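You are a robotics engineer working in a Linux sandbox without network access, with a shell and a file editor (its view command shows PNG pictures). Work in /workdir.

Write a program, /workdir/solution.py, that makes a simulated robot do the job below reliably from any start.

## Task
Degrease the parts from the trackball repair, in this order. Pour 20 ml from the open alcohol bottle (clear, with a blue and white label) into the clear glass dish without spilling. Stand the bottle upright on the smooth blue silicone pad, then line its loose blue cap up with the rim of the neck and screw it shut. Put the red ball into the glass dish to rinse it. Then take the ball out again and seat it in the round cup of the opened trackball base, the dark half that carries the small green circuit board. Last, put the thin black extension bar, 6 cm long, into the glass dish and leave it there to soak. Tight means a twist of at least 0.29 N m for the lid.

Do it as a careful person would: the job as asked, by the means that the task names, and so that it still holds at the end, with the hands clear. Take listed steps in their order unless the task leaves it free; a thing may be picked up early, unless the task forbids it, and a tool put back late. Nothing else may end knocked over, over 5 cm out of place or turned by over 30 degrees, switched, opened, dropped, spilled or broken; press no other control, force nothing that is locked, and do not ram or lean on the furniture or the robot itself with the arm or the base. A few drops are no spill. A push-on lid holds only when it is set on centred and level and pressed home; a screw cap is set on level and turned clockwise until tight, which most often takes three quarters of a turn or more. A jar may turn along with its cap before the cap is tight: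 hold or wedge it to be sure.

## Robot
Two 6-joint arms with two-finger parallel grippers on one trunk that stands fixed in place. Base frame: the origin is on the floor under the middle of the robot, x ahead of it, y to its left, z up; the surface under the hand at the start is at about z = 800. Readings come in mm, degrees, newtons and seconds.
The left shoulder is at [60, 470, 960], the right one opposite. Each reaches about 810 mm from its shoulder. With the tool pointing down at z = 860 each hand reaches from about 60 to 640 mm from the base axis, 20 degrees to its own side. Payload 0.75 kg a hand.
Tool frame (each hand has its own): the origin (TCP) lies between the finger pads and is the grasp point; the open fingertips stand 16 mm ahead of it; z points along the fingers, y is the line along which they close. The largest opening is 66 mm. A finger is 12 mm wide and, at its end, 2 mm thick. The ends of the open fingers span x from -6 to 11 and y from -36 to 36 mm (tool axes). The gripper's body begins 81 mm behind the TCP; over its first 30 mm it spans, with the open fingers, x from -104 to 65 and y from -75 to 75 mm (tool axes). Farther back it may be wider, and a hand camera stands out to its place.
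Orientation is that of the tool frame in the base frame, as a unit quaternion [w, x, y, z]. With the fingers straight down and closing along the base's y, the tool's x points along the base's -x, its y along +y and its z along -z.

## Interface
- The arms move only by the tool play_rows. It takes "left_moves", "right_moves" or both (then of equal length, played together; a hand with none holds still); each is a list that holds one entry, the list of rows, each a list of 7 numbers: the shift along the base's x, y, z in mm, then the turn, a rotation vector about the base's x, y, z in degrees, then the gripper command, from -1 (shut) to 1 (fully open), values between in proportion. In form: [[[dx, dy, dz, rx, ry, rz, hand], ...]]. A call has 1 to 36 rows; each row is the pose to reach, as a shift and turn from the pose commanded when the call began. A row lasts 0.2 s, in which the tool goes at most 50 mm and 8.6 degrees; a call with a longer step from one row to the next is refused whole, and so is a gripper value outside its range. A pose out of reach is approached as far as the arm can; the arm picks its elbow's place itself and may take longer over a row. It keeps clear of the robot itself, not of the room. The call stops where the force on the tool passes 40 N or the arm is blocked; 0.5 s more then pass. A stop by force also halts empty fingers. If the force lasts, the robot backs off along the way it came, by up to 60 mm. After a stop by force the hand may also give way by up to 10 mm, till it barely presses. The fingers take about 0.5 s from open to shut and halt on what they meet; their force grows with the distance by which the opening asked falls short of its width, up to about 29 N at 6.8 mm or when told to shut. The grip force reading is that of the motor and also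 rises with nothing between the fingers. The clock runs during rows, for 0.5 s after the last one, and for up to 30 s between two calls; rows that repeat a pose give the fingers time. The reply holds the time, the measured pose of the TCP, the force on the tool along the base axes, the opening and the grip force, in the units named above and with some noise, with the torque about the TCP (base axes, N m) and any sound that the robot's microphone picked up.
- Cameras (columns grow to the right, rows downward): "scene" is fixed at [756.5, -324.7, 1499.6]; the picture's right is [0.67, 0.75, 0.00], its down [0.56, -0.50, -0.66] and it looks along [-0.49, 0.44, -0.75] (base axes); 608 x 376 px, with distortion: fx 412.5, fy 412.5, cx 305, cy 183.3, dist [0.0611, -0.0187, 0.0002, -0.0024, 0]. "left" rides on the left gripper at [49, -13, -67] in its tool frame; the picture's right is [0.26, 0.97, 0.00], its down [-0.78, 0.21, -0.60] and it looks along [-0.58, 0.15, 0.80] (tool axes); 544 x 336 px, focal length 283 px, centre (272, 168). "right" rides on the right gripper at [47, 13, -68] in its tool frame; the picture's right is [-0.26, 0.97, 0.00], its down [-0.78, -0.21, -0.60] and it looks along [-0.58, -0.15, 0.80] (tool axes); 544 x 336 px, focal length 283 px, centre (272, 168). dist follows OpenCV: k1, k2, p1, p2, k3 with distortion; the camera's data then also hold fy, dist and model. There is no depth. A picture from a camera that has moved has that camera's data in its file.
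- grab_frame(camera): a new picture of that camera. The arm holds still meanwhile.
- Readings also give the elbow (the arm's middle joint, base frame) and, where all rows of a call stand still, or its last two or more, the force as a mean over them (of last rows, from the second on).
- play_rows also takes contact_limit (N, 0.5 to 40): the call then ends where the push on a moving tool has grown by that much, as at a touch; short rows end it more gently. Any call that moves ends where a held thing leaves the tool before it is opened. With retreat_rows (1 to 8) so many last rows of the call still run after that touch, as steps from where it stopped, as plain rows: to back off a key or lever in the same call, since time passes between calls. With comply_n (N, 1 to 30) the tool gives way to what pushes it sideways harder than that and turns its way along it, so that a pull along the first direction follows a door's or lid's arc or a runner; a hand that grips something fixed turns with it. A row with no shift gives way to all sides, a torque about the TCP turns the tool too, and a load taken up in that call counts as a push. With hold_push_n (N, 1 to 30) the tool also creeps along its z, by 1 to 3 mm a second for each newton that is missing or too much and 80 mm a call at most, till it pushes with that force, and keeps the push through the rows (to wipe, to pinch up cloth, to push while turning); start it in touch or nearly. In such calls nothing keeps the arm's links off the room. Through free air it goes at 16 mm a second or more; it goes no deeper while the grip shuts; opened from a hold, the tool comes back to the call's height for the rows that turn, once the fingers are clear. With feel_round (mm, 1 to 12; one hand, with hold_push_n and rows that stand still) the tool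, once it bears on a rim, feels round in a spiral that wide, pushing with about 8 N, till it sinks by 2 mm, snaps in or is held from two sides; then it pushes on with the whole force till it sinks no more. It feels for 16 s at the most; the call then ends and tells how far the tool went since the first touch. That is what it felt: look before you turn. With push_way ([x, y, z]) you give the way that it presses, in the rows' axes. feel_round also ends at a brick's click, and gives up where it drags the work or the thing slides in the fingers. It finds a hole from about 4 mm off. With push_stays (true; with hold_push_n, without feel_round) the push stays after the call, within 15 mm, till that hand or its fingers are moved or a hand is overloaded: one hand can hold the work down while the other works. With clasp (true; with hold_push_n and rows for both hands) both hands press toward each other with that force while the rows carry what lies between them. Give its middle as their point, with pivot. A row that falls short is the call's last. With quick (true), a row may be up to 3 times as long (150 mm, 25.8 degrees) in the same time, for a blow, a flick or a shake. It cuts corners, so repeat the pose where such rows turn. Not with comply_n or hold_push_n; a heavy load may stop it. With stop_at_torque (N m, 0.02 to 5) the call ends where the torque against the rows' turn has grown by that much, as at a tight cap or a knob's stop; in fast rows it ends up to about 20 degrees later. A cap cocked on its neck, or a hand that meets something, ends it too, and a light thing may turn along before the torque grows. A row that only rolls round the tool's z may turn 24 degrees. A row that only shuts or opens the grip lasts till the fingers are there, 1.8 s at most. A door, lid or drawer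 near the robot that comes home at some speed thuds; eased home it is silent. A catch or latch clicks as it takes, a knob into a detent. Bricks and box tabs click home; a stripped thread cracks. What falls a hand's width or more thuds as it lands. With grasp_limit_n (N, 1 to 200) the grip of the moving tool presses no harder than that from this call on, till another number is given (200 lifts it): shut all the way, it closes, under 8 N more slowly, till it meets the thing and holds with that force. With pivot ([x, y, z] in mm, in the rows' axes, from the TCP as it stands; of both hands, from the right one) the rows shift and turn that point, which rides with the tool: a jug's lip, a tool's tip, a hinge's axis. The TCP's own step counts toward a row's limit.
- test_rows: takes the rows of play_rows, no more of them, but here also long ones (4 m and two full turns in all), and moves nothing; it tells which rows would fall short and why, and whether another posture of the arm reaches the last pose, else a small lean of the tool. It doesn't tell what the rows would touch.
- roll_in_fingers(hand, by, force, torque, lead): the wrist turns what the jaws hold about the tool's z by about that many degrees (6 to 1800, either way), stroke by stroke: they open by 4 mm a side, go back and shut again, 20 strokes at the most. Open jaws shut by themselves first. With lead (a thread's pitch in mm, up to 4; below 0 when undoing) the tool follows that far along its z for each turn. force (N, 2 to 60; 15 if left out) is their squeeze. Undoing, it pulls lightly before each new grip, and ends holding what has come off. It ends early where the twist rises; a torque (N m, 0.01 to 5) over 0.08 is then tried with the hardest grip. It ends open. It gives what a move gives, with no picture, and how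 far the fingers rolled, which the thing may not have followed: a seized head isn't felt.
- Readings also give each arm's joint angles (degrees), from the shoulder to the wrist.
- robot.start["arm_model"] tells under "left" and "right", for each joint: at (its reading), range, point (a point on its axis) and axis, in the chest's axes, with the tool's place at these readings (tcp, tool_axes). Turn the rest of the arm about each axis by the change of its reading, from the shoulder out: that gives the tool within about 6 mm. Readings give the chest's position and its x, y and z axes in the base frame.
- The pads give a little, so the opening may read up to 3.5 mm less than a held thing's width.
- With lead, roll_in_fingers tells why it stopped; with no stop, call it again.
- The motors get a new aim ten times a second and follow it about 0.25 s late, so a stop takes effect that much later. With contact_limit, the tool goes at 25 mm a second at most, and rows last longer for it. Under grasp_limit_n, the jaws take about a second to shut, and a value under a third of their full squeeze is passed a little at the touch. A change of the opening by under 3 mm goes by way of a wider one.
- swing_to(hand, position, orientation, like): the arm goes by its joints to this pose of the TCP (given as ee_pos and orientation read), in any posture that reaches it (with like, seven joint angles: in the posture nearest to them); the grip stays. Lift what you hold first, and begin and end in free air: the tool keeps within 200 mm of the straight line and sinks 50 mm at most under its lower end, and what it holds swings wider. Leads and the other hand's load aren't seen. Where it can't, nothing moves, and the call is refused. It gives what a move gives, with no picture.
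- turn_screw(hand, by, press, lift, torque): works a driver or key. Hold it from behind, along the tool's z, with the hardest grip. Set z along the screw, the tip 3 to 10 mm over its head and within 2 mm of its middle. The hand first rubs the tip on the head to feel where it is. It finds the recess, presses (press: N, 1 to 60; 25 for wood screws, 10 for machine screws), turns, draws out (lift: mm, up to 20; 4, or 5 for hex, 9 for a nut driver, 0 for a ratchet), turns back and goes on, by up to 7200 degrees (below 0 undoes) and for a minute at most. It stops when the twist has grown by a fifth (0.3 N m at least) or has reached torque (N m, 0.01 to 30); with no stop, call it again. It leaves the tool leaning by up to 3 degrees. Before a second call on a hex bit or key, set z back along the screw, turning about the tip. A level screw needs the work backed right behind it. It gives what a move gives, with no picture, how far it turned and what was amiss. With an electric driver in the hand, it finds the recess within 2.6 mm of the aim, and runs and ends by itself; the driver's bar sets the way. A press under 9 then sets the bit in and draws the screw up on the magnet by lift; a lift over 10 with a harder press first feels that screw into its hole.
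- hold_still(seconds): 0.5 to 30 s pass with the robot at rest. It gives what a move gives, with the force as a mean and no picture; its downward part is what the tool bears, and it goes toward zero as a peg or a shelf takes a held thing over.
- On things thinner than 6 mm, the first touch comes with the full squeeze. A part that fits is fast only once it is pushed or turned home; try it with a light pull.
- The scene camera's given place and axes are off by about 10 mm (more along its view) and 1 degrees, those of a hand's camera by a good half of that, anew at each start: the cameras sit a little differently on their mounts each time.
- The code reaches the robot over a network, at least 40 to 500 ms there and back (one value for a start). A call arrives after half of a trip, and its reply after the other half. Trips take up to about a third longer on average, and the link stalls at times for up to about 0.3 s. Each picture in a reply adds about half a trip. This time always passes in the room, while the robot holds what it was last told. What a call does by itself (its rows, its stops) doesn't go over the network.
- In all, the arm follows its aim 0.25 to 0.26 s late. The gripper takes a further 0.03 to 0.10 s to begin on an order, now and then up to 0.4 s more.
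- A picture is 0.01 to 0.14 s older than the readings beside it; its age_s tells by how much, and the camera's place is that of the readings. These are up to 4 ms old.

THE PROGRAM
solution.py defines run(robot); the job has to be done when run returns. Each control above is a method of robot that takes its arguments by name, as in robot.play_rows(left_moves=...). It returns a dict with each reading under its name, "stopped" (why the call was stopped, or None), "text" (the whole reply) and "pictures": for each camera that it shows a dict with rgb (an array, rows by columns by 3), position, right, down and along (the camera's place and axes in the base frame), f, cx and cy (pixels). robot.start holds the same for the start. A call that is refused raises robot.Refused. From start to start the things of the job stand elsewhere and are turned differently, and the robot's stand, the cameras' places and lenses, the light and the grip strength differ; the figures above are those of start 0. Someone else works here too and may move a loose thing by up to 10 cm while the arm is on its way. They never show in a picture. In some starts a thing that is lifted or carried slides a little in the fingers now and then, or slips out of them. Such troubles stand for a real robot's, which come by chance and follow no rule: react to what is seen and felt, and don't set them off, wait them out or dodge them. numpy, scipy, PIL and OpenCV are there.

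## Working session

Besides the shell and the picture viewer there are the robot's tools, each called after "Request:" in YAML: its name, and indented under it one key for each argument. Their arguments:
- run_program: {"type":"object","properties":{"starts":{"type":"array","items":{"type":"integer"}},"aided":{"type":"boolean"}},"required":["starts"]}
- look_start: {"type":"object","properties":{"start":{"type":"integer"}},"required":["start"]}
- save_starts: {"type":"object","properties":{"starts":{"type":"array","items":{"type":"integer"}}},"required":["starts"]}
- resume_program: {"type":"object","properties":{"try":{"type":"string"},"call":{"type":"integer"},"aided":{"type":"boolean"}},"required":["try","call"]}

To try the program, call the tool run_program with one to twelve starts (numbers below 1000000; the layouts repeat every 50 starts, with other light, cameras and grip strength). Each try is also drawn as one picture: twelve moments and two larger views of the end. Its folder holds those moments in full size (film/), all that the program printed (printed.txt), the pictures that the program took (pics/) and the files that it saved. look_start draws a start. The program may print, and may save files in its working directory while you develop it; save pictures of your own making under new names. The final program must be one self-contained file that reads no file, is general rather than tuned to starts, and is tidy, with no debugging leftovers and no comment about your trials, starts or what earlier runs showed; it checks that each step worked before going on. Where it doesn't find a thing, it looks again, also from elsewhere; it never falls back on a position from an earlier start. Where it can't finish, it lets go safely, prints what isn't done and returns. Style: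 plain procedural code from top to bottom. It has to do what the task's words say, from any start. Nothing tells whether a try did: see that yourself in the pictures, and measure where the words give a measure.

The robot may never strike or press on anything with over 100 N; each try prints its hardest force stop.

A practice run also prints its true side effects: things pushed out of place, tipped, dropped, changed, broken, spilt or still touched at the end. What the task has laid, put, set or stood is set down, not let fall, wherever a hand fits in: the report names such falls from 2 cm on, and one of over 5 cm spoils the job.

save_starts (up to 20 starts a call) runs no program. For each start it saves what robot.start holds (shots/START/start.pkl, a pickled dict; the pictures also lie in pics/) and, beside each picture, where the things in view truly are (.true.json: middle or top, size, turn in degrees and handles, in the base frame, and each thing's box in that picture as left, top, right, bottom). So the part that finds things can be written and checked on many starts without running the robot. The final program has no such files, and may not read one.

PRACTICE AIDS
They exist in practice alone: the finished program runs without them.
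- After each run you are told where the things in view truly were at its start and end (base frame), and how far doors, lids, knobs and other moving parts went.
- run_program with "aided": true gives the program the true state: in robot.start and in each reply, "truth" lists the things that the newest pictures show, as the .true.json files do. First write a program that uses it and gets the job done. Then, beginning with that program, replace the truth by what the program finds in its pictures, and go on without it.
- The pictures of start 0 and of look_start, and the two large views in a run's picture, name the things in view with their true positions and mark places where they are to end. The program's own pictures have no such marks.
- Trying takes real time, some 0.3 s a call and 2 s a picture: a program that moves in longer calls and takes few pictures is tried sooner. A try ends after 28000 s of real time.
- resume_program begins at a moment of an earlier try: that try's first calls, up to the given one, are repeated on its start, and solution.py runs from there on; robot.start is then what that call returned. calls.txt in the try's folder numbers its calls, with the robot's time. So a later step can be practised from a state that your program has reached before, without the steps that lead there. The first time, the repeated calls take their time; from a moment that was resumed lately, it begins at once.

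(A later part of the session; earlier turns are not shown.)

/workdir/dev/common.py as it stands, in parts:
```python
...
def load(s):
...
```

View /workdir/view/a.png

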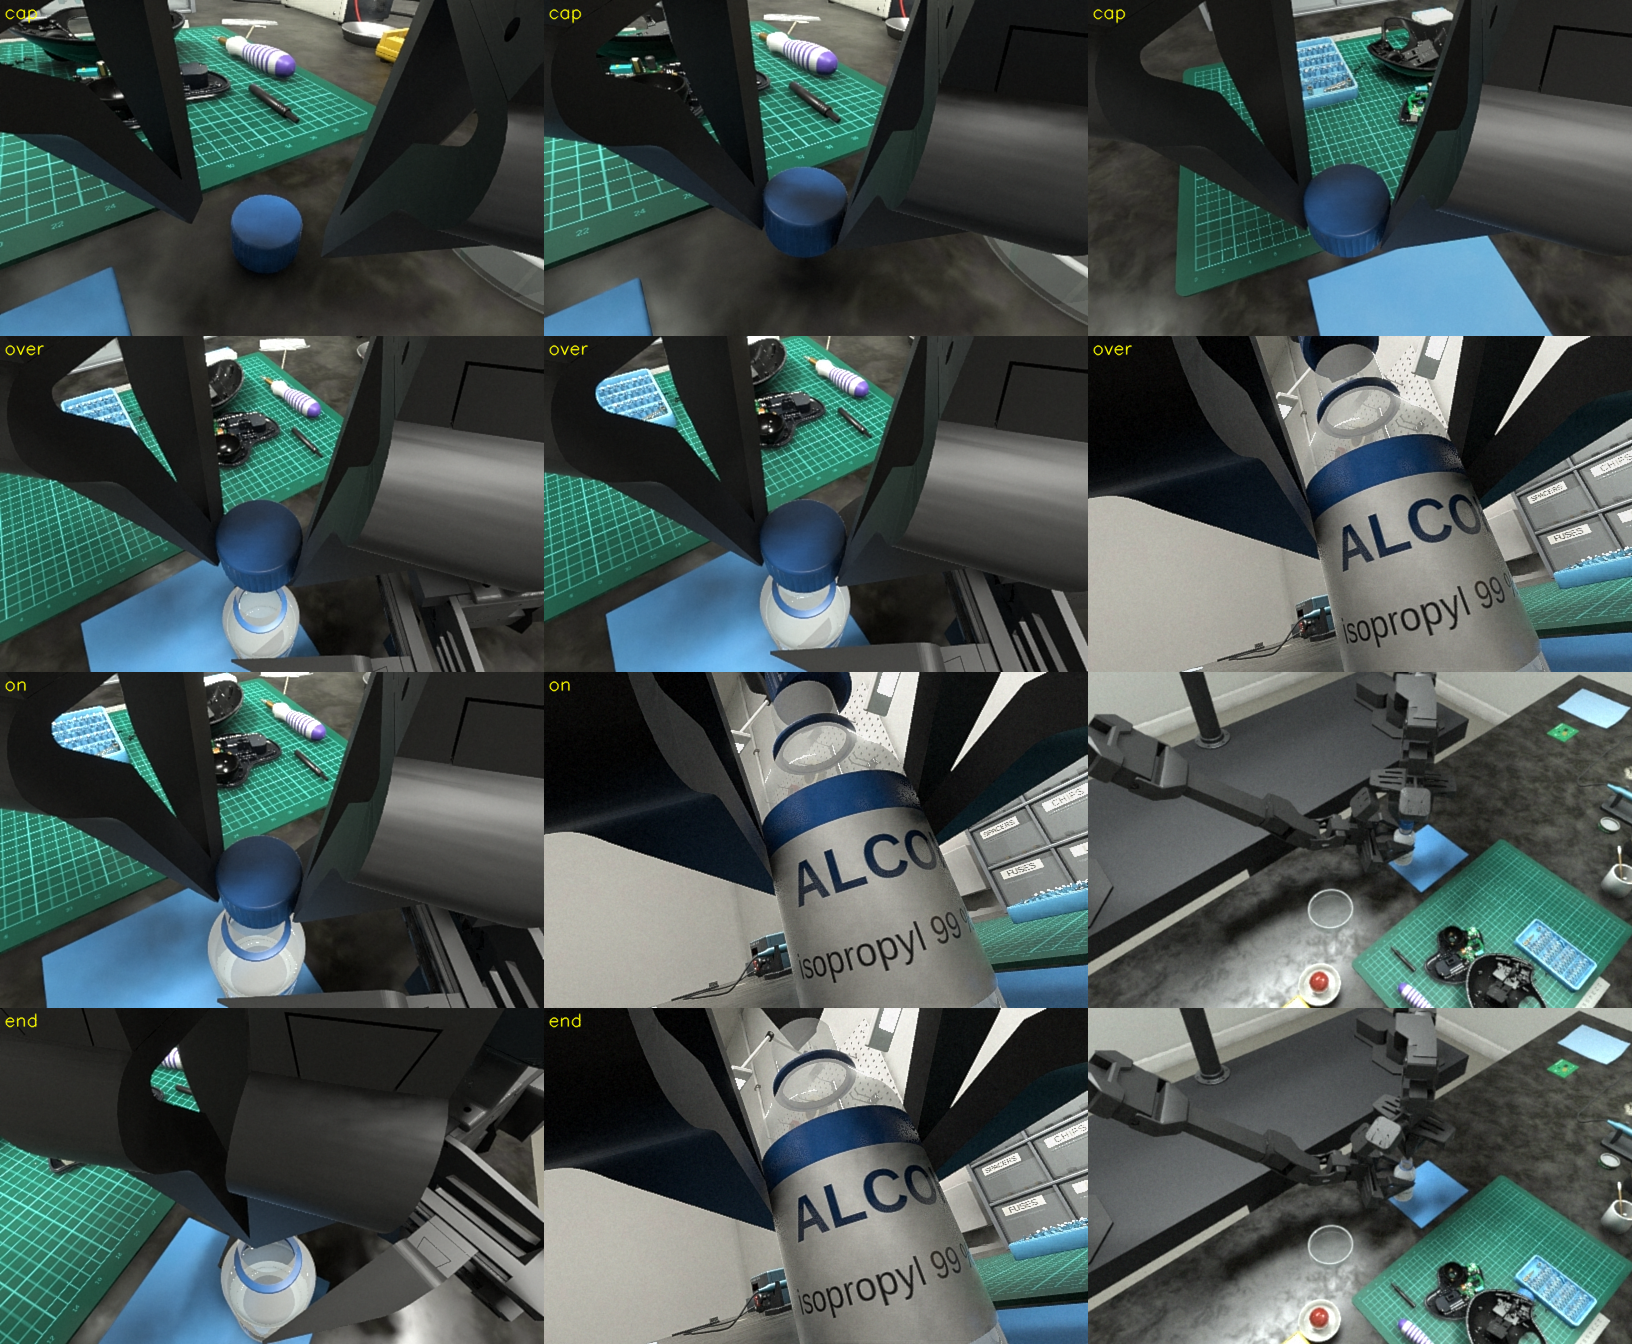

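```bash
cd /workdir; ls; ls dev src runs; cat src/p1_motion.py
```

```text
dev
pics
runs
shots
solution.py
src
start0
view
dev:
ba0.py
ba1.py
common.py
e1.py
e2.py
e3.py
e4.py
fr0.py
hooks.py
kin0.py
lib0.py
lib1.py
lib2.py
out.sh
vol.py

runs:
003_start0
004_start0
004_start3
005_start0
006_start0
007_start0
008_start0

src:
p1_motion.py
"""Degrease the trackball parts: pour, cap the bottle, rinse and seat the ball, soak the bar.

Lengths are in mm and angles in degrees. A pose is a pair (position, axes), the axes being the
columns of a rotation matrix in the base frame.
"""
import cv2
import numpy as np
from scipy.optimize import least_squares
from scipy.spatial.transform import Rotation

# ---------------------------------------------------------------- the arms

SIDES = ("left", "right")
SHOULDER = {"left": np.array([60.0, 470, 960]), "right": np.array([60.0, -470, 960])}
JOINT_SIGN = {"left": np.array([-1.0, 1, 1, -1, 1, -1]), "right": np.ones(6)}
UPPER_ARM, FOREARM, HAND = np.array([59.55, 0, 300]), 300.0, 199.7
# How far a joint's aim must lead to move it down (first row) or up (second row) its range.
FRICTION_LAG = np.array([[-0.2, -2.1, -0.7, -0.4, -0.5, -0.3], [0.2, 0.2, 0.5, 0.4, 0.3, 0.3]])
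LAG_RANGE = np.array([0.3, 1.6, 0.8, 0.6, 0.6, 0.4])
OPENING = 66.0
UP = np.array([0.0, 0, 1])

state = {}


class Trouble(Exception):
    """A step did not work and cannot be mended."""


def turn(vector):
    return Rotation.from_rotvec(np.asarray(vector, float), degrees=True).as_matrix()


def turn_between(a, b):
    return Rotation.from_matrix(b @ a.T).as_rotvec(degrees=True)


def about_y(angle):
    c, s = np.cos(np.radians(angle)), np.sin(np.radians(angle))
    return np.array([[c, 0, s], [0, 1, 0], [-s, 0, c]])


def about_z(angle):
    c, s = np.cos(np.radians(angle)), np.sin(np.radians(angle))
    return np.array([[c, -s, 0], [s, c, 0], [0, 0, 1]])


def length(v):
    return np.linalg.norm(v, axis=-1)


def unit(v):
    return v / np.linalg.norm(v, axis=-1, keepdims=True)


def at_height(point, z):
    return np.array([point[0], point[1], z], float)


def bearing(side, point):
    return np.degrees(np.arctan2(point[1] - SHOULDER[side][1], point[0] - SHOULDER[side][0]))


def facing(yaw, lean=0.0, roll=0.0):
    """Tool axes: fingers leaning from straight down toward the heading yaw, camera beneath."""
    return about_z(yaw) @ about_y(180 - lean) @ about_z(roll)


def linkage(side, q):
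    """The tool's pose at joint angles q, and its shift and turn for one degree of each joint."""
    waist = about_z(q[0])
    forearm = waist @ about_y(q[1] + q[2]) @ about_z(q[3])
    axes = forearm @ about_y(q[4]) @ about_z(q[5])
    elbow = SHOULDER[side] + waist @ about_y(q[1]) @ UPPER_ARM
    wrist = elbow + FOREARM * forearm[:, 2]
    place = wrist + HAND * axes[:, 2]
    hinges = np.array([UP, waist[:, 1], waist[:, 1], forearm[:, 2], forearm[:, 1], axes[:, 2]])
    levers = place - np.array([SHOULDER[side], SHOULDER[side], elbow, wrist, wrist, wrist])
    return place, axes, np.hstack([np.radians(np.cross(hinges, levers)), hinges]).T


def joints_for(side, place, axes, bend=1):
    """Joint angles for a pose, the wrist bent down (1) or up (-1); None if out of reach."""
    wrist = place - HAND * axes[:, 2] - SHOULDER[side]
    span, upper = length(wrist), length(UPPER_ARM)
    if not 130 < span < upper + FOREARM:
        return None
    slope = np.arctan2(length(wrist[:2]), wrist[2])
    shoulder = slope - np.arccos((upper**2 + span**2 - FOREARM**2) / (2 * upper * span))
    shoulder -= np.arctan2(UPPER_ARM[0], UPPER_ARM[2])
    forearm = slope + np.arccos((FOREARM**2 + span**2 - upper**2) / (2 * FOREARM * span))
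    waist = np.arctan2(wrist[1], wrist[0])
    w = (about_z(np.degrees(waist)) @ about_y(np.degrees(forearm))).T @ axes
    return np.degrees([waist, shoulder, forearm - shoulder, np.arctan2(bend * w[1, 2], bend * w[0, 2]),
                       bend * np.arccos(np.clip(w[2, 2], -1, 1)), np.arctan2(bend * w[2, 1], -bend * w[2, 0])])


def joints_near(side, place, axes, q):
    """Joint angles for a pose that lies close to the posture q."""
    weight = np.array([1, 1, 1, 3.5, 3.5, 3.5])
    for _ in range(5):
        p, r, slopes = linkage(side, q)
        slopes = slopes * weight[:, None]
        miss = np.r_[place - p, turn_between(r, axes)] * weight
        q = q + np.linalg.solve(slopes.T @ slopes + 0.01 * np.eye(6), slopes.T @ miss)
    return q


def reachable(side, place, axes, bend=1):
    q = joints_for(side, place, axes, bend)
    return (q is not None and -95 < q[1] < 66 and 30 < q[2] < 168 and abs(q[3]) < 110
            and 9 < abs(q[4]) and -100 < q[4] < 121 and abs(q[5]) < 168)


def read_pose(side):
    w, x, y, z = state["reading"][side + "_orientation"]
    return np.array(state["reading"][side + "_ee_pos"], float), Rotation.from_quat([x, y, z, w]).as_matrix()


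def read_joints(side):
    q = np.delete(np.array(state["reading"][side + "_joint angles"], float), 2) * JOINT_SIGN[side]
    return joints_near(side, *read_pose(side), q)


def tool_pose(side):
    """Where the tool really is: the readings corrected by the arm's calibration."""
    fit = state["fit"][side]
    place, axes, _ = linkage(side, read_joints(side) + fit[:6])
    return place + fit[6:9], axes


def gap(side):
    return state["reading"][side + "_finger_gap"]


def order(name, **arguments):
    reply = getattr(state["robot"], name)(**arguments)
    if "time_s" in reply:
        state["reading"] = reply
    return reply


def fell_short(reply):
    return any("out of reach" in key for key in reply)


def play(side, aims, **options):
    """Send the motors through a list of aims (poses as they are read). False if cut short."""
    for first in range(0, len(aims), 36):
        place, axes = state["aim"][side]
        grip = 2 * state["opening"][side] / OPENING - 1
        rows = [[*map(float, p - place), *map(float, turn_between(axes, r)), float(grip)]
                for p, r in aims[first:first + 36]]
        reply = order("play_rows", **{side + "_moves": [rows]}, **options)
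        if reply["stopped"] or fell_short(reply):
            state["aim"][side] = read_pose(side)
            return False
        state["aim"][side] = aims[first:first + 36][-1]
    return True


def learn_friction(side, start, way, run_up):
    """Update the friction lags from joints that were moved one way, freely, until they stopped."""
    q = read_joints(side)
    lag = joints_near(side, *state["aim"][side], q) - q
    for joint in np.flatnonzero(run_up > 0.3):
        row = int(way[joint] > 0)
        change = lag[joint] - state["lag"][side][row, joint]
        if way[joint] * change > 0 or way[joint] * (q - start)[joint] > 0.2 or run_up[joint] > 3:
            state["lag"][side][row, joint] += 0.6 * change
    state["lag"][side] = np.clip(state["lag"][side], FRICTION_LAG - LAG_RANGE, FRICTION_LAG + LAG_RANGE)


def follow(side, path, speed=35.0, spin=7.0, rest=1, free=True, **options):
    """Move through postures (joint angles as read), leading each joint by its friction lag."""
    q = start = read_joints(side)
    last = state["aim"][side]
    low, high = state["lag"][side]
    lag = np.clip(joints_near(side, *last, q) - q, low, high)
    way, run_up, aims = np.zeros(6), np.zeros(6), []
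    for posture in path:
        step = posture - q
        run_up = np.where(np.sign(step) == way, run_up, 0) + abs(step)
        way, q = np.sign(step), posture
        lag += (np.where(step > 0, high, low) - lag) * np.minimum(abs(step) / 0.15, 1)
        aim = linkage(side, q + lag)[:2]
        shift, twist = aim[0] - last[0], turn_between(last[1], aim[1])
        parts = int(max(length(shift) / min(48, speed + 20), length(twist) / min(8.4, spin + 3))) + 1
        aims += [(last[0] + shift * k / parts, turn(twist * k / parts) @ last[1]) for k in range(1, parts + 1)]
        last = aim
    done = play(side, aims + [last] * rest, **options)
    if done and free:
        learn_friction(side, start, way, run_up)
    return done


def glide(side, poses, speed=35.0, spin=7.0, **options):
    """Move the real tool along straight lines through poses; speed and spin are per row."""
    fit = state["fit"][side]
    q = read_joints(side) + fit[:6]
    place, axes = tool_pose(side)
    path = []
    for goal, goal_axes in poses:
        shift, twist = goal - place, turn_between(axes, goal_axes)
        parts = int(max(length(shift) / speed, length(twist) / spin)) + 1
        for k in range(1, parts + 1):
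            q = joints_near(side, place + shift * k / parts - fit[6:9], turn(twist * k / parts) @ axes, q)
            path.append(q - fit[:6])
        place, axes = goal, goal_axes
    return follow(side, path, speed, spin, **options)


def settle(side, place, axes, within=1.5, tries=4):
    """Nudge the tool until it really is at a pose close by."""
    for _ in range(tries):
        p, r = tool_pose(side)
        if length(place - p) < within and length(turn_between(r, axes)) < 0.5 * within:
            break
        glide(side, [(place, axes)], speed=15)


def swing(side, place, axes, bend=1):
    """Move through free air by the joints; this can also bend the wrist the other way."""
    fit = state["fit"][side]
    q = joints_for(side, place - fit[6:9], axes, bend)
    if q is None:
        raise Trouble("a place is out of the %s arm's reach" % side)
    q = q - fit[:6]
    aim = linkage(side, q)[:2]
    x, y, z, w = map(float, Rotation.from_matrix(aim[1]).as_quat())
    reply = order("swing_to", hand=side, position=aim[0].tolist(), orientation=[w, x, y, z],
                  like=np.insert(q * JOINT_SIGN[side], 2, 0).tolist())
    state["aim"][side] = read_pose(side) if reply["stopped"] else aim


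def set_opening(side, opening, rows=2, **options):
    state["opening"][side] = float(np.clip(opening, 0, OPENING))
    play(side, [state["aim"][side]] * rows, **options)


def begin(robot):
    state.clear()
    state.update(robot=robot, reading=robot.start, opening={side: OPENING for side in SIDES},
                 fit={side: np.zeros(15) for side in SIDES}, lag={side: FRICTION_LAG.copy() for side in SIDES})
    state["aim"] = {side: read_pose(side) for side in SIDES}
```

```bash
cd /workdir; cat dev/hooks.py dev/e4.py; cat dev/common.py
```

```text
# ======================= development hooks =======================
import pickle, time, traceback
LOG=[];OUT=open('out.txt','w')
def say(*a): print(*a,file=OUT,flush=True)
def f(v,fm='%.1f'): return '['+' '.join(fm%x for x in np.ravel(v))+']'
_order=order
def order(name,**kw):
    r=_order(name,**kw)
    if r.get('truth'):
        for t in r['truth']: TRUTH[t['name']+('_top' if 'top' in t else '')]=t
    NCALL[0]+=1
    if name=='grab_frame':
        cam=kw['camera'];p=dict(r['pictures'][cam]);p.update(cam=cam,tag=TAG[0],truth=r.get('truth'),call=NCALL[0],
            read={k:v for k,v in state['reading'].items() if k not in('pictures','truth','text')},fit={s:v.copy() for s,v in state['fit'].items()})
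        LOG.append(('pic',p))
    else: LOG.append((name,kw,{k:v for k,v in r.items() if k!='pictures'}))
    extra={k:v for k,v in r.items() if not (k.startswith(('left_','right_','chest')) or 'joints allow' in k or k in('stopped','text','truth','pictures','time_s','taken','stops so far'))}
    if r['stopped'] or extra: say('  !!',NCALL[0],name,r['stopped'] or '',extra)
    return r
TRUTH={};TAG=[''];NCALL=[0]
def snap(cam,tag=''):
    TAG[0]=tag;order('grab_frame',camera=cam);TAG[0]=''
def tc(n): t=TRUTH[n];return np.array(t.get('centre') or t['top'],float)
def tell(*names):
    for n in names: say('  T',NCALL[0],state['reading']['time_s'],{k:v for k,v in TRUTH.get(n,{}).items() if k not in('size','box')})
def where(side,p=None,R=None,tag=''):
    a,B=tool_pose(side);q=read_joints(side)
    say('  @',NCALL[0],tag,side,f(a),*(['err',f(a-p),f(turn_between(R,B))] if p is not None else []),'q',f(q,'%.0f'),'lag',f(joints_near(side,*state['aim'][side],q)-q,'%.2f'),'F',f(state['reading'][side+'_wrist_force']),'gap',gap(side))
CAL0={'left':np.array([0.57, -0.22, 0.38, -1.81, -0.92, -2.65, -1.29, 1.41, 0.75, -5.6, -2.3, -9.17, -0.08, -0.21, -0.0]),
 'right':np.array([-1.03, -0.61, 0.71, 3.33, -1.79, 1.77, -2.62, -1.5, 2.23, 1.57, 7.61, 2.64, -0.11, -0.51, 0.03])}
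_run=globals().get('run')
def run(robot):
    LOG.append(('start',robot.start))
    for t in robot.start.get('truth') or []: TRUTH[t['name']+('_top' if 'top' in t else '')]=t
    try:
        if 'exp' in globals(): begin(robot);exp(robot)
        else: _run(robot)
    except Exception: say(traceback.format_exc());print('EXCEPTION',traceback.format_exc()[-200:])
    finally: pickle.dump(LOG,open('log.pkl','wb'))
def go(side,p,R,speed=35,spin=7,n=0,tag='',**kw):
    p=np.array(p,float);glide(side,[(p,R)],speed,spin,**kw);where(side,p,R,tag)
    if n: settle(side,p,R,n);where(side,p,R,'  settled')
def exp(robot):
    state['fit']=CAL0
    b=tc('alcohol bottle');d=tc('glass dish');c=tc('lid')
    a=bearing('left',c);R=facing(a,15);g=at_height(c,809)-R[:,2]*10
    swing('left',g+[0,0,70]-20*R[:,2],R);snap('left','cap');set_opening('left',46)
    go('left',g-25*R[:,2],R,n=1.5);snap('left','cap')
    go('left',g,R,8,n=1.2);snap('left','cap');set_opening('left',0);where('left',g,R);snap('left','cap');tell('lid')
    go('left',g+[0,0,25],R,15);snap('left','cap');tell('lid')
    s=np.array([455,195,812.]);R2=facing(bearing('left',s),15);g2=s-R2[:,2]*10
    go('left',g2+[0,0,20],R2);go('left',g2-[0,0,3],R2,6,free=False);tell('lid');set_opening('left',46);tell('lid')
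    go('left',g2+[0,0,40],R2);snap('left','cap');c=tc('lid');R3=facing(bearing('left',c),0);g3=at_height(c,822)
    go('left',g3+[0,0,25],R3,n=1.5);go('left',g3,R3,8,n=1.2);set_opening('left',0);where('left',g3,R3);snap('left','cap');tell('lid')
    go('left',g3+[0,0,130],R3,25);snap('left','cap');tell('lid')
    R=facing(bearing('right',b),73);g=at_height(b,863)
    swing('right',g-70*R[:,2]+[0,0,30],R,-1)
    go('right',at_height(g-60*R[:,2],868),R,n=2);go('right',g,R,12,n=1.5);set_opening('right',0);where('right',g,R);snap('right','held');tell('alcohol bottle')
    go('right',g+[0,0,25],R,15)
    s=np.array([395,112,866.]);R=facing(bearing('right',s),73)
    go('right',s+[0,0,20],R,20,n=1.5);go('right',s-[0,0,2],R,5,free=False);snap('right','stood');tell('alcohol bottle')
    b=tc('alcohol bottle');R=facing(bearing('left',b),0)
    go('left',at_height(b,965),R);snap('left','over');snap('right','over')
    go('left',at_height(b,940),R,8,n=0.8);snap('left','over');snap('right','over');snap('scene');tell('lid','alcohol bottle')
    for z in (932,926,921,916,912):
        go('left',at_height(b,z),R,4,free=False);tell('lid')
    snap('left','on');snap('right','on');snap('scene');tell('lid','alcohol bottle')
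    r=order('roll_in_fingers',hand='left',by=720,force=25,torque=0.4,lead=3);where('left');tell('lid','alcohol bottle')
    snap('left','end');snap('right','end');snap('scene')
import pickle, json, glob, numpy as np, cv2
def load(s):
    st=pickle.load(open(f'/workdir/shots/{s}/start.pkl','rb'))
    tr={}
    for c in ('scene','left','right'):
        for t in json.load(open(f'/workdir/shots/{s}/pics/000_{c}.true.json'))['things']:
            k=t['name']+('_top' if 'top' in t else '')
            tr.setdefault(k,dict(t)); tr[k].pop('box',None)
            if 'box' in t: tr[k]['box_'+c]=t['box']
    return st,tr
def camR(p): return np.array([p['right'],p['down'],p['along']],float).T
def proj(p,X):
    X=np.atleast_2d(np.asarray(X,float)); c=(X-np.asarray(p['position']))@camR(p)
    x=c[:,0]/c[:,2];y=c[:,1]/c[:,2]
    if 'dist' in p:
        k1,k2,p1,p2,k3=p['dist'];r2=x*x+y*y;g=1+k1*r2+k2*r2*r2+k3*r2**3
        x,y=x*g+2*p1*x*y+p2*(r2+2*x*x),y*g+p1*(r2+2*y*y)+2*p2*x*y
    return np.c_[p['f']*x+p['cx'],p.get('fy',p['f'])*y+p['cy']]
def circ(c,r,n=40):
    a=np.linspace(0,2*np.pi,n); return np.c_[c[0]+r*np.cos(a),c[1]+r*np.sin(a),np.full(n,c[2])]
def draw(im,uv,col=(255,255,0),s=1,closed=False):
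    cv2.polylines(im,[np.round((np.clip(uv,-3000,3000)*s)*16).astype(np.int32)],closed,col,1,cv2.LINE_AA,4)
def grid(ims,n,name,s=1):
    ims=list(ims)
    h=max(i.shape[0] for i in ims);w=max(i.shape[1] for i in ims)
    ims=[np.pad(i,((0,h-i.shape[0]),(0,w-i.shape[1]),(0,0))) for i in ims]
    while len(ims)%n: ims.append(np.zeros_like(ims[0]))
    g=np.vstack([np.hstack(ims[i:i+n]) for i in range(0,len(ims),n)])
    if s!=1: g=cv2.resize(g,None,fx=s,fy=s,interpolation=cv2.INTER_CUBIC if s>1 else cv2.INTER_AREA)
    cv2.imwrite('/workdir/view/'+name+'.png',g[...,::-1])
def runlog(name):
    return pickle.load(open(f'/workdir/runs/{name}/log.pkl','rb'))
def pics(name): return [e[1] for e in runlog(name) if e[0]=='pic']
def label(im,t):
    im=im.copy();cv2.putText(im,str(t),(4,18),0,0.6,(255,255,0),1,cv2.LINE_AA);return im
import sys; sys.path.insert(0,'/workdir/src')
np.set_printoptions(linewidth=200,suppress=True,precision=2)
import p1_motion as M1
def calcam(p,fit=None):
    s=p['cam'];M1.state['reading']=p['read'];M1.state['fit']=fit or p['fit'];F=M1.state['fit'][s]
    a,A=M1.read_pose(s);b,B=M1.tool_pose(s)
    q=dict(p);q['position']=b+B@(A.T@(p['position']-a)+F[9:12]);q['right'],q['down'],q['along']=(B@M1.turn(F[12:15])@A.T@camR(p)).T
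    q['tool']=(b,B);return q
def sample(p,X,interp=cv2.INTER_CUBIC):
    uv=(proj(p,X.reshape(-1,3))-.5).reshape(*X.shape[:-1],2).astype(np.float32)
    return cv2.remap(p['rgb'],uv[...,0],uv[...,1],interp)
def billboard(p,foot,up=(0,0,1),k=7,w=30,h0=-8,h1=116,ticks=True):
    up=np.array(up,float);s=np.cross(foot-p['position'],up);s/=np.linalg.norm(s)
    hs=np.arange(h1,h0,-1/k);ws=np.arange(-w,w,1/k)
    im=sample(p,foot+hs[:,None,None]*up+ws[None,:,None]*s)
    if ticks:
        for h in range(0,h1,10):
            y=int((h1-h)*k);cv2.putText(im,str(h),(0,y),0,.45,(255,255,0))
            for x in range(-20,21,10): cv2.drawMarker(im,(int((x+w)*k),y),(255,0,0),0,7)
    return im
def unwrap(p,foot,up=(0,0,1),k=7,r=21.,h0=-8,h1=116):
    up=np.array(up,float);s=np.cross(foot-p['position'],up);s/=np.linalg.norm(s);n=np.cross(s,up)
    hs=np.arange(h1,h0,-1/k);a=np.arcsin(np.arange(-20,20,1/k)/21)
    im=sample(p,foot+hs[:,None,None]*up+r*(np.sin(a)[None,:,None]*s+np.cos(a)[None,:,None]*n))
    for h in range(0,h1,10):
        y=int((h1-h)*k);cv2.putText(im,str(h),(0,y),0,.45,(255,255,0));cv2.line(im,(0,y),(40,y),(255,0,0))
    return im
```

```bash
cd /workdir; cat runs/008_start0/out.txt | tail -50; ls runs/008_start0 runs/008_start0/pics; cat shots/0/pics/000_scene.true.json | python3 -c "
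import json,sys
for t in json.load(sys.stdin)['things']: print(t)"
```

```text
  @ 12   settled left [458.9 21.9 818.8] err [0.7 -0.0 0.1] [0.0 -0.1 -0.0] q [-49 50 59 2 57 3] lag [-0.22 -2.29 0.31 0.09 0.23 0.17] F [11.5 -11.1 -3.2] gap 46.0
  @ 14  left [457.7 21.8 818.9] err [-0.6 -0.1 0.2] [0.2 -0.0 -0.1] q [-49 50 59 2 57 3] lag [-0.10 -2.23 0.23 0.00 0.09 0.22] F [8.2 -9.4 0.3] gap 26.5
  T 15 16.1 {'name': 'lid', 'centre': [460.0, 20.0, 808.0], 'yaw': -90.0, 'tilt': 0, 'foot_top_z': [800.0, 816.0]}
  @ 16  left [457.5 22.6 836.6] err [-0.8 0.6 -7.0] [0.4 0.7 -0.1] q [-49 49 58 1 60 3] lag [-0.01 -3.03 -0.42 0.03 0.07 -0.11] F [-2.6 2.2 -8.2] gap 26.5
  T 17 17.9 {'name': 'lid', 'centre': [459.0, 20.0, 826.0], 'yaw': -90.0, 'tilt': 1, 'foot_top_z': [818.0, 834.0]}
  @ 18  left [452.6 196.0 844.8] err [-0.3 -0.5 3.1] [-0.3 -0.7 0.1] q [-36 25 100 2 40 2] lag [0.37 -2.06 -0.41 -0.67 0.17 0.62] F [13.3 -10.3 -4.5] gap 26.5
  @ 19  left [454.4 196.7 821.5] err [1.6 0.2 2.8] [-0.2 -0.3 0.1] q [-35 28 100 2 38 3] lag [0.18 -0.03 -0.12 -0.34 -0.10 0.42] F [1.3 -2.2 8.6] gap 26.5
  T 19 22.4 {'name': 'lid', 'centre': [457.0, 195.0, 811.0], 'yaw': -76.0, 'tilt': 1, 'foot_top_z': [803.0, 819.0]}
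  T 20 23.8 {'name': 'lid', 'centre': [460.0, 199.0, 811.0], 'yaw': -77.0, 'tilt': 0, 'foot_top_z': [803.0, 819.0]}
  @ 21  left [451.6 198.0 860.7] err [-1.3 1.5 -1.0] [-0.2 0.2 -0.2] q [-35 23 99 1 44 3] lag [-0.13 -2.13 -1.07 0.27 0.45 -0.59] F [-2.3 0.1 -8.8] gap 46.4
  @ 23  left [460.6 202.1 847.2] err [1.6 3.1 0.2] [0.4 -0.2 0.3] q [-35 34 82 2 65 2] lag [0.05 -0.27 -0.90 -0.04 0.26 -0.15] F [-15.9 9.2 0.4] gap 46.4
  @ 24   settled left [459.9 197.9 847.1] err [0.9 -1.1 0.1] [-0.0 0.1 -0.1] q [-35 34 82 2 65 3] lag [-0.19 -0.56 -0.37 -0.26 -0.17 0.27] F [-10.5 7.5 2.1] gap 46.4
  @ 25  left [460.4 197.3 823.6] err [1.4 -1.7 1.6] [-0.0 -0.1 -0.2] q [-35 36 83 2 62 3] lag [-0.09 -0.46 0.48 -0.07 -0.53 -0.18] F [4.2 -2.3 5.1] gap 46.4
  @ 29   settled left [459.5 199.4 820.8] err [0.5 0.4 -1.2] [-0.0 -0.1 0.0] q [-35 36 84 2 61 3] lag [0.08 -2.33 0.00 0.04 0.03 -0.25] F [13.7 -10.7 -3.7] gap 46.4
  @ 30  left [459.8 199.7 821.1] err [0.8 0.7 -0.9] [-0.0 -0.1 0.2] q [-35 36 84 2 61 2] lag [0.03 -2.31 0.04 0.05 -0.03 -0.08] F [9.0 -6.6 0.0] gap 26.5
  T 31 36.4 {'name': 'lid', 'centre': [459.0, 200.0, 812.0], 'yaw': -77.0, 'tilt': 0, 'foot_top_z': [804.0, 820.0]}
  @ 32  left [457.9 201.0 950.4] err [-1.1 2.0 -1.6] [0.2 0.1 -0.0] q [-35 27 73 2 81 3] lag [-0.17 -1.94 -1.63 -0.08 0.63 0.00] F [-1.7 1.1 -7.8] gap 26.5
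  T 33 39.1 {'name': 'lid', 'centre': [457.0, 201.0, 941.0], 'yaw': -77.0, 'tilt': 0, 'foot_top_z': [933.0, 949.0]}
  @ 35  right [289.9 -18.7 865.8] err [-0.9 1.3 -2.2] [-0.3 -0.0 0.1] q [64 29 127 -4 -47 -2] lag [-0.21 -0.16 -0.44 -0.59 -0.63 0.20] F [-4.6 -7.7 8.2] gap 65.9
  @ 37   settled right [291.8 -21.2 866.8] err [1.0 -1.1 -1.2] [-0.2 0.2 -0.1] q [63 29 127 -4 -47 -2] lag [-0.02 -2.15 -0.60 0.47 0.06 -0.37] F [-0.9 -2.3 -9.6] gap 65.9
  @ 38  right [316.4 30.1 859.3] err [-0.6 -0.9 -3.7] [-0.4 0.1 -0.1] q [64 35 114 -3 -40 -2] lag [0.10 -0.31 -0.68 0.22 0.25 -0.12] F [-4.2 -11.3 6.6] gap 65.9
  @ 42   settled right [316.8 31.3 863.5] err [-0.2 0.3 0.5] [0.3 0.2 0.0] q [64 35 114 -4 -40 -1] lag [0.08 -2.31 -0.64 0.37 -0.36 -0.28] F [-1.4 -1.7 -8.1] gap 65.9
  @ 43  right [317.1 31.5 864.0] err [0.1 0.5 1.0] [0.4 0.1 0.1] q [64 35 114 -4 -40 -1] lag [0.10 -2.32 -0.60 0.38 -0.26 -0.19] F [0.4 0.0 -4.2] gap 40.6
  T 44 55.2 {'name': 'alcohol bottle', 'centre': [315.0, 32.0, 855.0], 'yaw': 1.0, 'tilt': 1, 'foot_top_z': [800.0, 909.0]}
  @ 45  right [315.4 27.8 880.5] err [-1.6 -3.2 -7.5] [-0.9 0.3 0.0] q [64 31 115 -4 -36 -2] lag [0.13 -2.71 -0.08 0.14 0.40 -0.17] F [6.3 11.4 -13.2] gap 40.6
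  @ 46  right [395.6 109.8 881.7] err [0.6 -2.2 -4.3] [-0.4 0.5 -0.2] q [61 45 85 -4 -21 -1] lag [-0.07 -0.31 -0.91 0.04 0.10 -0.19] F [-8.4 -14.8 4.1] gap 40.6
  @ 47   settled right [395.1 113.0 885.8] err [0.1 1.0 -0.2] [-0.2 -0.4 0.2] q [61 45 84 -4 -21 -2] lag [0.16 -2.31 -0.52 0.01 -0.67 0.05] F [-0.1 -4.5 -5.2] gap 40.6
  @ 48  right [395.5 112.2 866.6] err [0.5 0.2 2.6] [0.4 -0.1 -0.2] q [61 47 84 -3 -23 -2] lag [0.11 -0.09 -0.73 -0.44 -0.35 0.58] F [-7.3 -14.5 8.6] gap 40.6
  T 49 62.8 {'name': 'alcohol bottle', 'centre': [394.0, 112.0, 857.0], 'yaw': -2.0, 'tilt': 1, 'foot_top_z': [803.0, 911.0]}
  @ 50  left [393.1 111.1 968.0] err [-0.9 -0.9 3.0] [-0.2 0.1 -0.0] q [-48 28 68 2 85 3] lag [-0.13 -0.26 -0.99 0.02 0.11 0.01] F [-10.9 11.8 -4.0] gap 26.5
  @ 53  left [392.4 111.9 939.1] err [-1.6 -0.1 -0.9] [-0.3 -0.0 -0.0] q [-48 29 72 2 80 3] lag [0.06 0.01 -0.53 0.27 0.40 0.05] F [2.3 -3.1 5.4] gap 26.5
  @ 57   settled left [394.0 111.8 938.7] err [-0.0 -0.2 -1.3] [0.1 -0.1 -0.2] q [-48 29 72 2 80 3] lag [-0.00 -2.15 -0.17 -0.23 0.35 -0.07] F [11.7 -12.9 0.5] gap 26.5
  T 60 72.7 {'name': 'lid', 'centre': [393.0, 112.0, 929.0], 'yaw': -90.0, 'tilt': 0, 'foot_top_z': [921.0, 937.0]}
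  T 60 72.7 {'name': 'alcohol bottle', 'centre': [394.0, 113.0, 857.0], 'yaw': -2.0, 'tilt': 1, 'foot_top_z': [803.0, 911.0]}
  @ 61  left [394.1 111.1 934.0] err [0.1 -0.9 2.0] [-0.3 -0.1 0.1] q [-48 29 72 2 79 2] lag [0.08 -0.12 0.03 -0.17 0.13 -0.00] F [8.2 -6.9 11.3] gap 26.5
  T 61 75.4 {'name': 'lid', 'centre': [393.0, 111.0, 924.0], 'yaw': -90.0, 'tilt': 1, 'foot_top_z': [916.0, 933.0]}
  @ 62  left [396.0 111.3 931.9] err [2.0 -0.7 5.9] [-0.8 -0.2 0.2] q [-47 29 73 1 78 3] lag [-0.20 0.21 0.41 0.44 -0.07 -0.09] F [6.4 -4.8 13.3] gap 26.5
  T 62 77.0 {'name': 'lid', 'centre': [395.0, 111.0, 922.0], 'yaw': -90.0, 'tilt': 1, 'foot_top_z': [914.0, 930.0]}
  @ 63  left [396.9 110.8 931.2] err [2.9 -1.2 10.2] [-1.2 -0.5 0.2] q [-47 29 73 1 77 3] lag [-0.50 0.60 0.59 0.62 -0.14 -0.46] F [9.9 -6.7 18.6] gap 26.5
  T 63 78.6 {'name': 'lid', 'centre': [396.0, 111.0, 922.0], 'yaw': -90.0, 'tilt': 1, 'foot_top_z': [913.0, 930.0]}
  @ 64  left [397.6 109.9 930.6] err [3.6 -2.1 14.6] [-1.8 -0.9 0.3] q [-47 29 74 1 76 3] lag [-0.52 1.05 0.69 0.72 -0.03 -0.41] F [9.7 -7.0 20.9] gap 26.5
  T 64 80.5 {'name': 'lid', 'centre': [397.0, 110.0, 921.0], 'yaw': -90.0, 'tilt': 2, 'foot_top_z': [912.0, 930.0]}
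  @ 65  left [398.1 109.4 930.2] err [4.1 -2.6 18.2] [-2.2 -1.2 0.5] q [-47 29 74 1 76 3] lag [-0.54 1.47 0.70 0.75 0.06 -0.28] F [7.5 -3.7 23.4] gap 26.5
  T 65 82.5 {'name': 'lid', 'centre': [397.0, 109.0, 921.0], 'yaw': -90.0, 'tilt': 3, 'foot_top_z': [912.0, 929.0]}
  T 68 82.5 {'name': 'lid', 'centre': [397.0, 109.0, 920.0], 'yaw': -90.0, 'tilt': 3, 'foot_top_z': [912.0, 929.0]}
  T 68 82.5 {'name': 'alcohol bottle', 'centre': [395.0, 113.0, 857.0], 'yaw': -2.0, 'tilt': 0, 'foot_top_z': [802.0, 911.0]}
  !! 69 roll_in_fingers the grip shut on nothing {'fingers rolled': 7.0, 'strokes': 1}
  @ 69  left [399.2 111.4 932.7] q [-47 31 70 2 81 36] lag [-0.49 -0.44 4.40 -0.02 -4.71 -33.51] F [4.4 -4.0 1.8] gap 0.0
  T 69 102.1 {'name': 'lid', 'centre': [703.0, 102.0, 817.0], 'yaw': 3.0, 'tilt': 90, 'foot_top_z': [798.0, 836.0]}
  T 69 102.1 {'name': 'alcohol bottle', 'centre': [395.0, 114.0, 857.0], 'yaw': -2.0, 'tilt': 0, 'foot_top_z': [803.0, 911.0]}
runs/008_start0:
calls.txt
film
film.png
log.pkl
out.txt
pics
printed.txt
solution.py

runs/008_start0/pics:
000_left.json
000_left.png
000_right.json
000_right.png
000_scene.json
000_scene.png
002_left.json
002_left.png
010_left.json
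010_left.png
015_left.json
015_left.png
017_left.json
017_left.png
020_left.json
020_left.png
026_left.json
026_left.png
037_left.json
037_left.png
039_left.json
039_left.png
053_right.json
053_right.png
059_right.json
059_right.png
061_left.json
061_left.png
062_right.json
062_right.png
070_left.json
070_left.png
071_right.json
071_right.png
072_scene.json
072_scene.png
079_left.json
079_left.png
080_right.json
080_right.png
081_scene.json
081_scene.png
084_left.json
084_left.png
085_right.json
085_right.png
086_scene.json
086_scene.png
{'name': 'alcohol bottle', 'centre': [317.0, 31.0, 854.0], 'size': [44.0, 44.0, 108.0], 'yaw': 1.0, 'tilt': 0, 'foot_top_z': [800.0, 908.0], 'box': [281, 168, 303, 212]}
{'name': 'glass dish', 'centre': [400.0, -87.0, 811.0], 'size': [86.0, 86.0, 22.0], 'yaw': -70.0, 'tilt': 0, 'foot_top_z': [800.0, 822.0], 'box': [250, 237, 295, 282]}
{'name': 'blue silicone pad', 'top': [420.0, 150.0, 803.0], 'size': [140.0, 110.0], 'yaw': -90.0}
{'name': 'red trackball ball', 'centre': [500.0, -190.0, 824.0], 'size': [34.0, 34.0, 34.0], 'yaw': -90.0, 'tilt': 0, 'foot_top_z': [807.0, 841.0], 'box': [251, 319, 271, 341]}
{'name': "trackball's ball cup", 'top': [591.0, 45.0, 807.0], 'size': [34.0, 34.0], 'yaw': -90.0}
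{'name': 'black extension bar', 'centre': [558.0, -50.0, 807.0], 'size': [9.0, 7.0, 60.0], 'yaw': -90.0, 'tilt': 90, 'foot_top_z': [803.0, 810.0], 'box': [333, 294, 359, 320]}
{'name': 'blue silicone pad', 'centre': [420.0, 150.0, 801.0], 'size': [150.0, 120.0, 3.0], 'yaw': -90.0, 'tilt': 0, 'foot_top_z': [800.0, 803.0], 'box': [320, 173, 407, 242]}
{'name': 'small white dish', 'centre': [500.0, -190.0, 810.0], 'size': [70.0, 68.0, 19.0], 'yaw': -90.0, 'tilt': 0, 'foot_top_z': [800.0, 819.0], 'box': [240, 311, 283, 354]}
{'name': 'battery test button', 'centre': [512.0, -250.0, 819.0], 'handles': [[512.0, -250.0, 821.0]], 'moves': 'slides', 'axis': [0.0, 0.0, -1.0], 'now': -0.0, 'shut_open': [0.0, 2.0], 'box': [230, 356, 241, 367]}
{'name': 'lid', 'centre': [460.0, 20.0, 808.0], 'size': [28.0, 28.0, 16.0], 'yaw': -90.0, 'tilt': 0, 'foot_top_z': [800.0, 816.0], 'box': [327, 241, 341, 256]}
{'name': 'battery tester', 'centre': [550.0, -250.0, 816.0], 'size': [50.0, 120.0, 32.0], 'yaw': -90.0, 'tilt': 0, 'foot_top_z': [800.0, 832.0], 'box': [216, 343, 268, 377]}
{'name': 'cooling fan rotor', 'centre': [560.0, -390.0, 810.0], 'moves': 'turns', 'axis': [0.0, 0.0, 1.0], 'pivot': [560.0, -390.0, 810.0], 'now': -0.0, 'shut_open': [0.0, 360.0]}
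{'name': 'small cooling fan', 'centre': [560.0, -390.0, 809.0], 'size': [60.0, 60.0, 18.0], 'yaw': -90.0, 'tilt': 0, 'foot_top_z': [800.0, 818.0]}
{'name': 'grey and purple screwdriver', 'centre': [645.0, -84.0, 814.0], 'size': [23.0, 23.0, 110.0], 'yaw': 97.0, 'tilt': 91, 'foot_top_z': [801.0, 826.0], 'box': [340, 331, 396, 377]}
{'name': 'trackball base', 'centre': [614.0, 29.0, 814.0], 'size': [135.0, 96.0, 21.0], 'yaw': -90.0, 'tilt': 0, 'foot_top_z': [803.0, 824.0], 'box': [366, 273, 427, 332]}
{'name': 'steel screw dish', 'centre': [665.0, -285.0, 809.0], 'size': [84.0, 82.0, 17.0], 'yaw': -90.0, 'tilt': 0, 'foot_top_z': [800.0, 817.0]}
```

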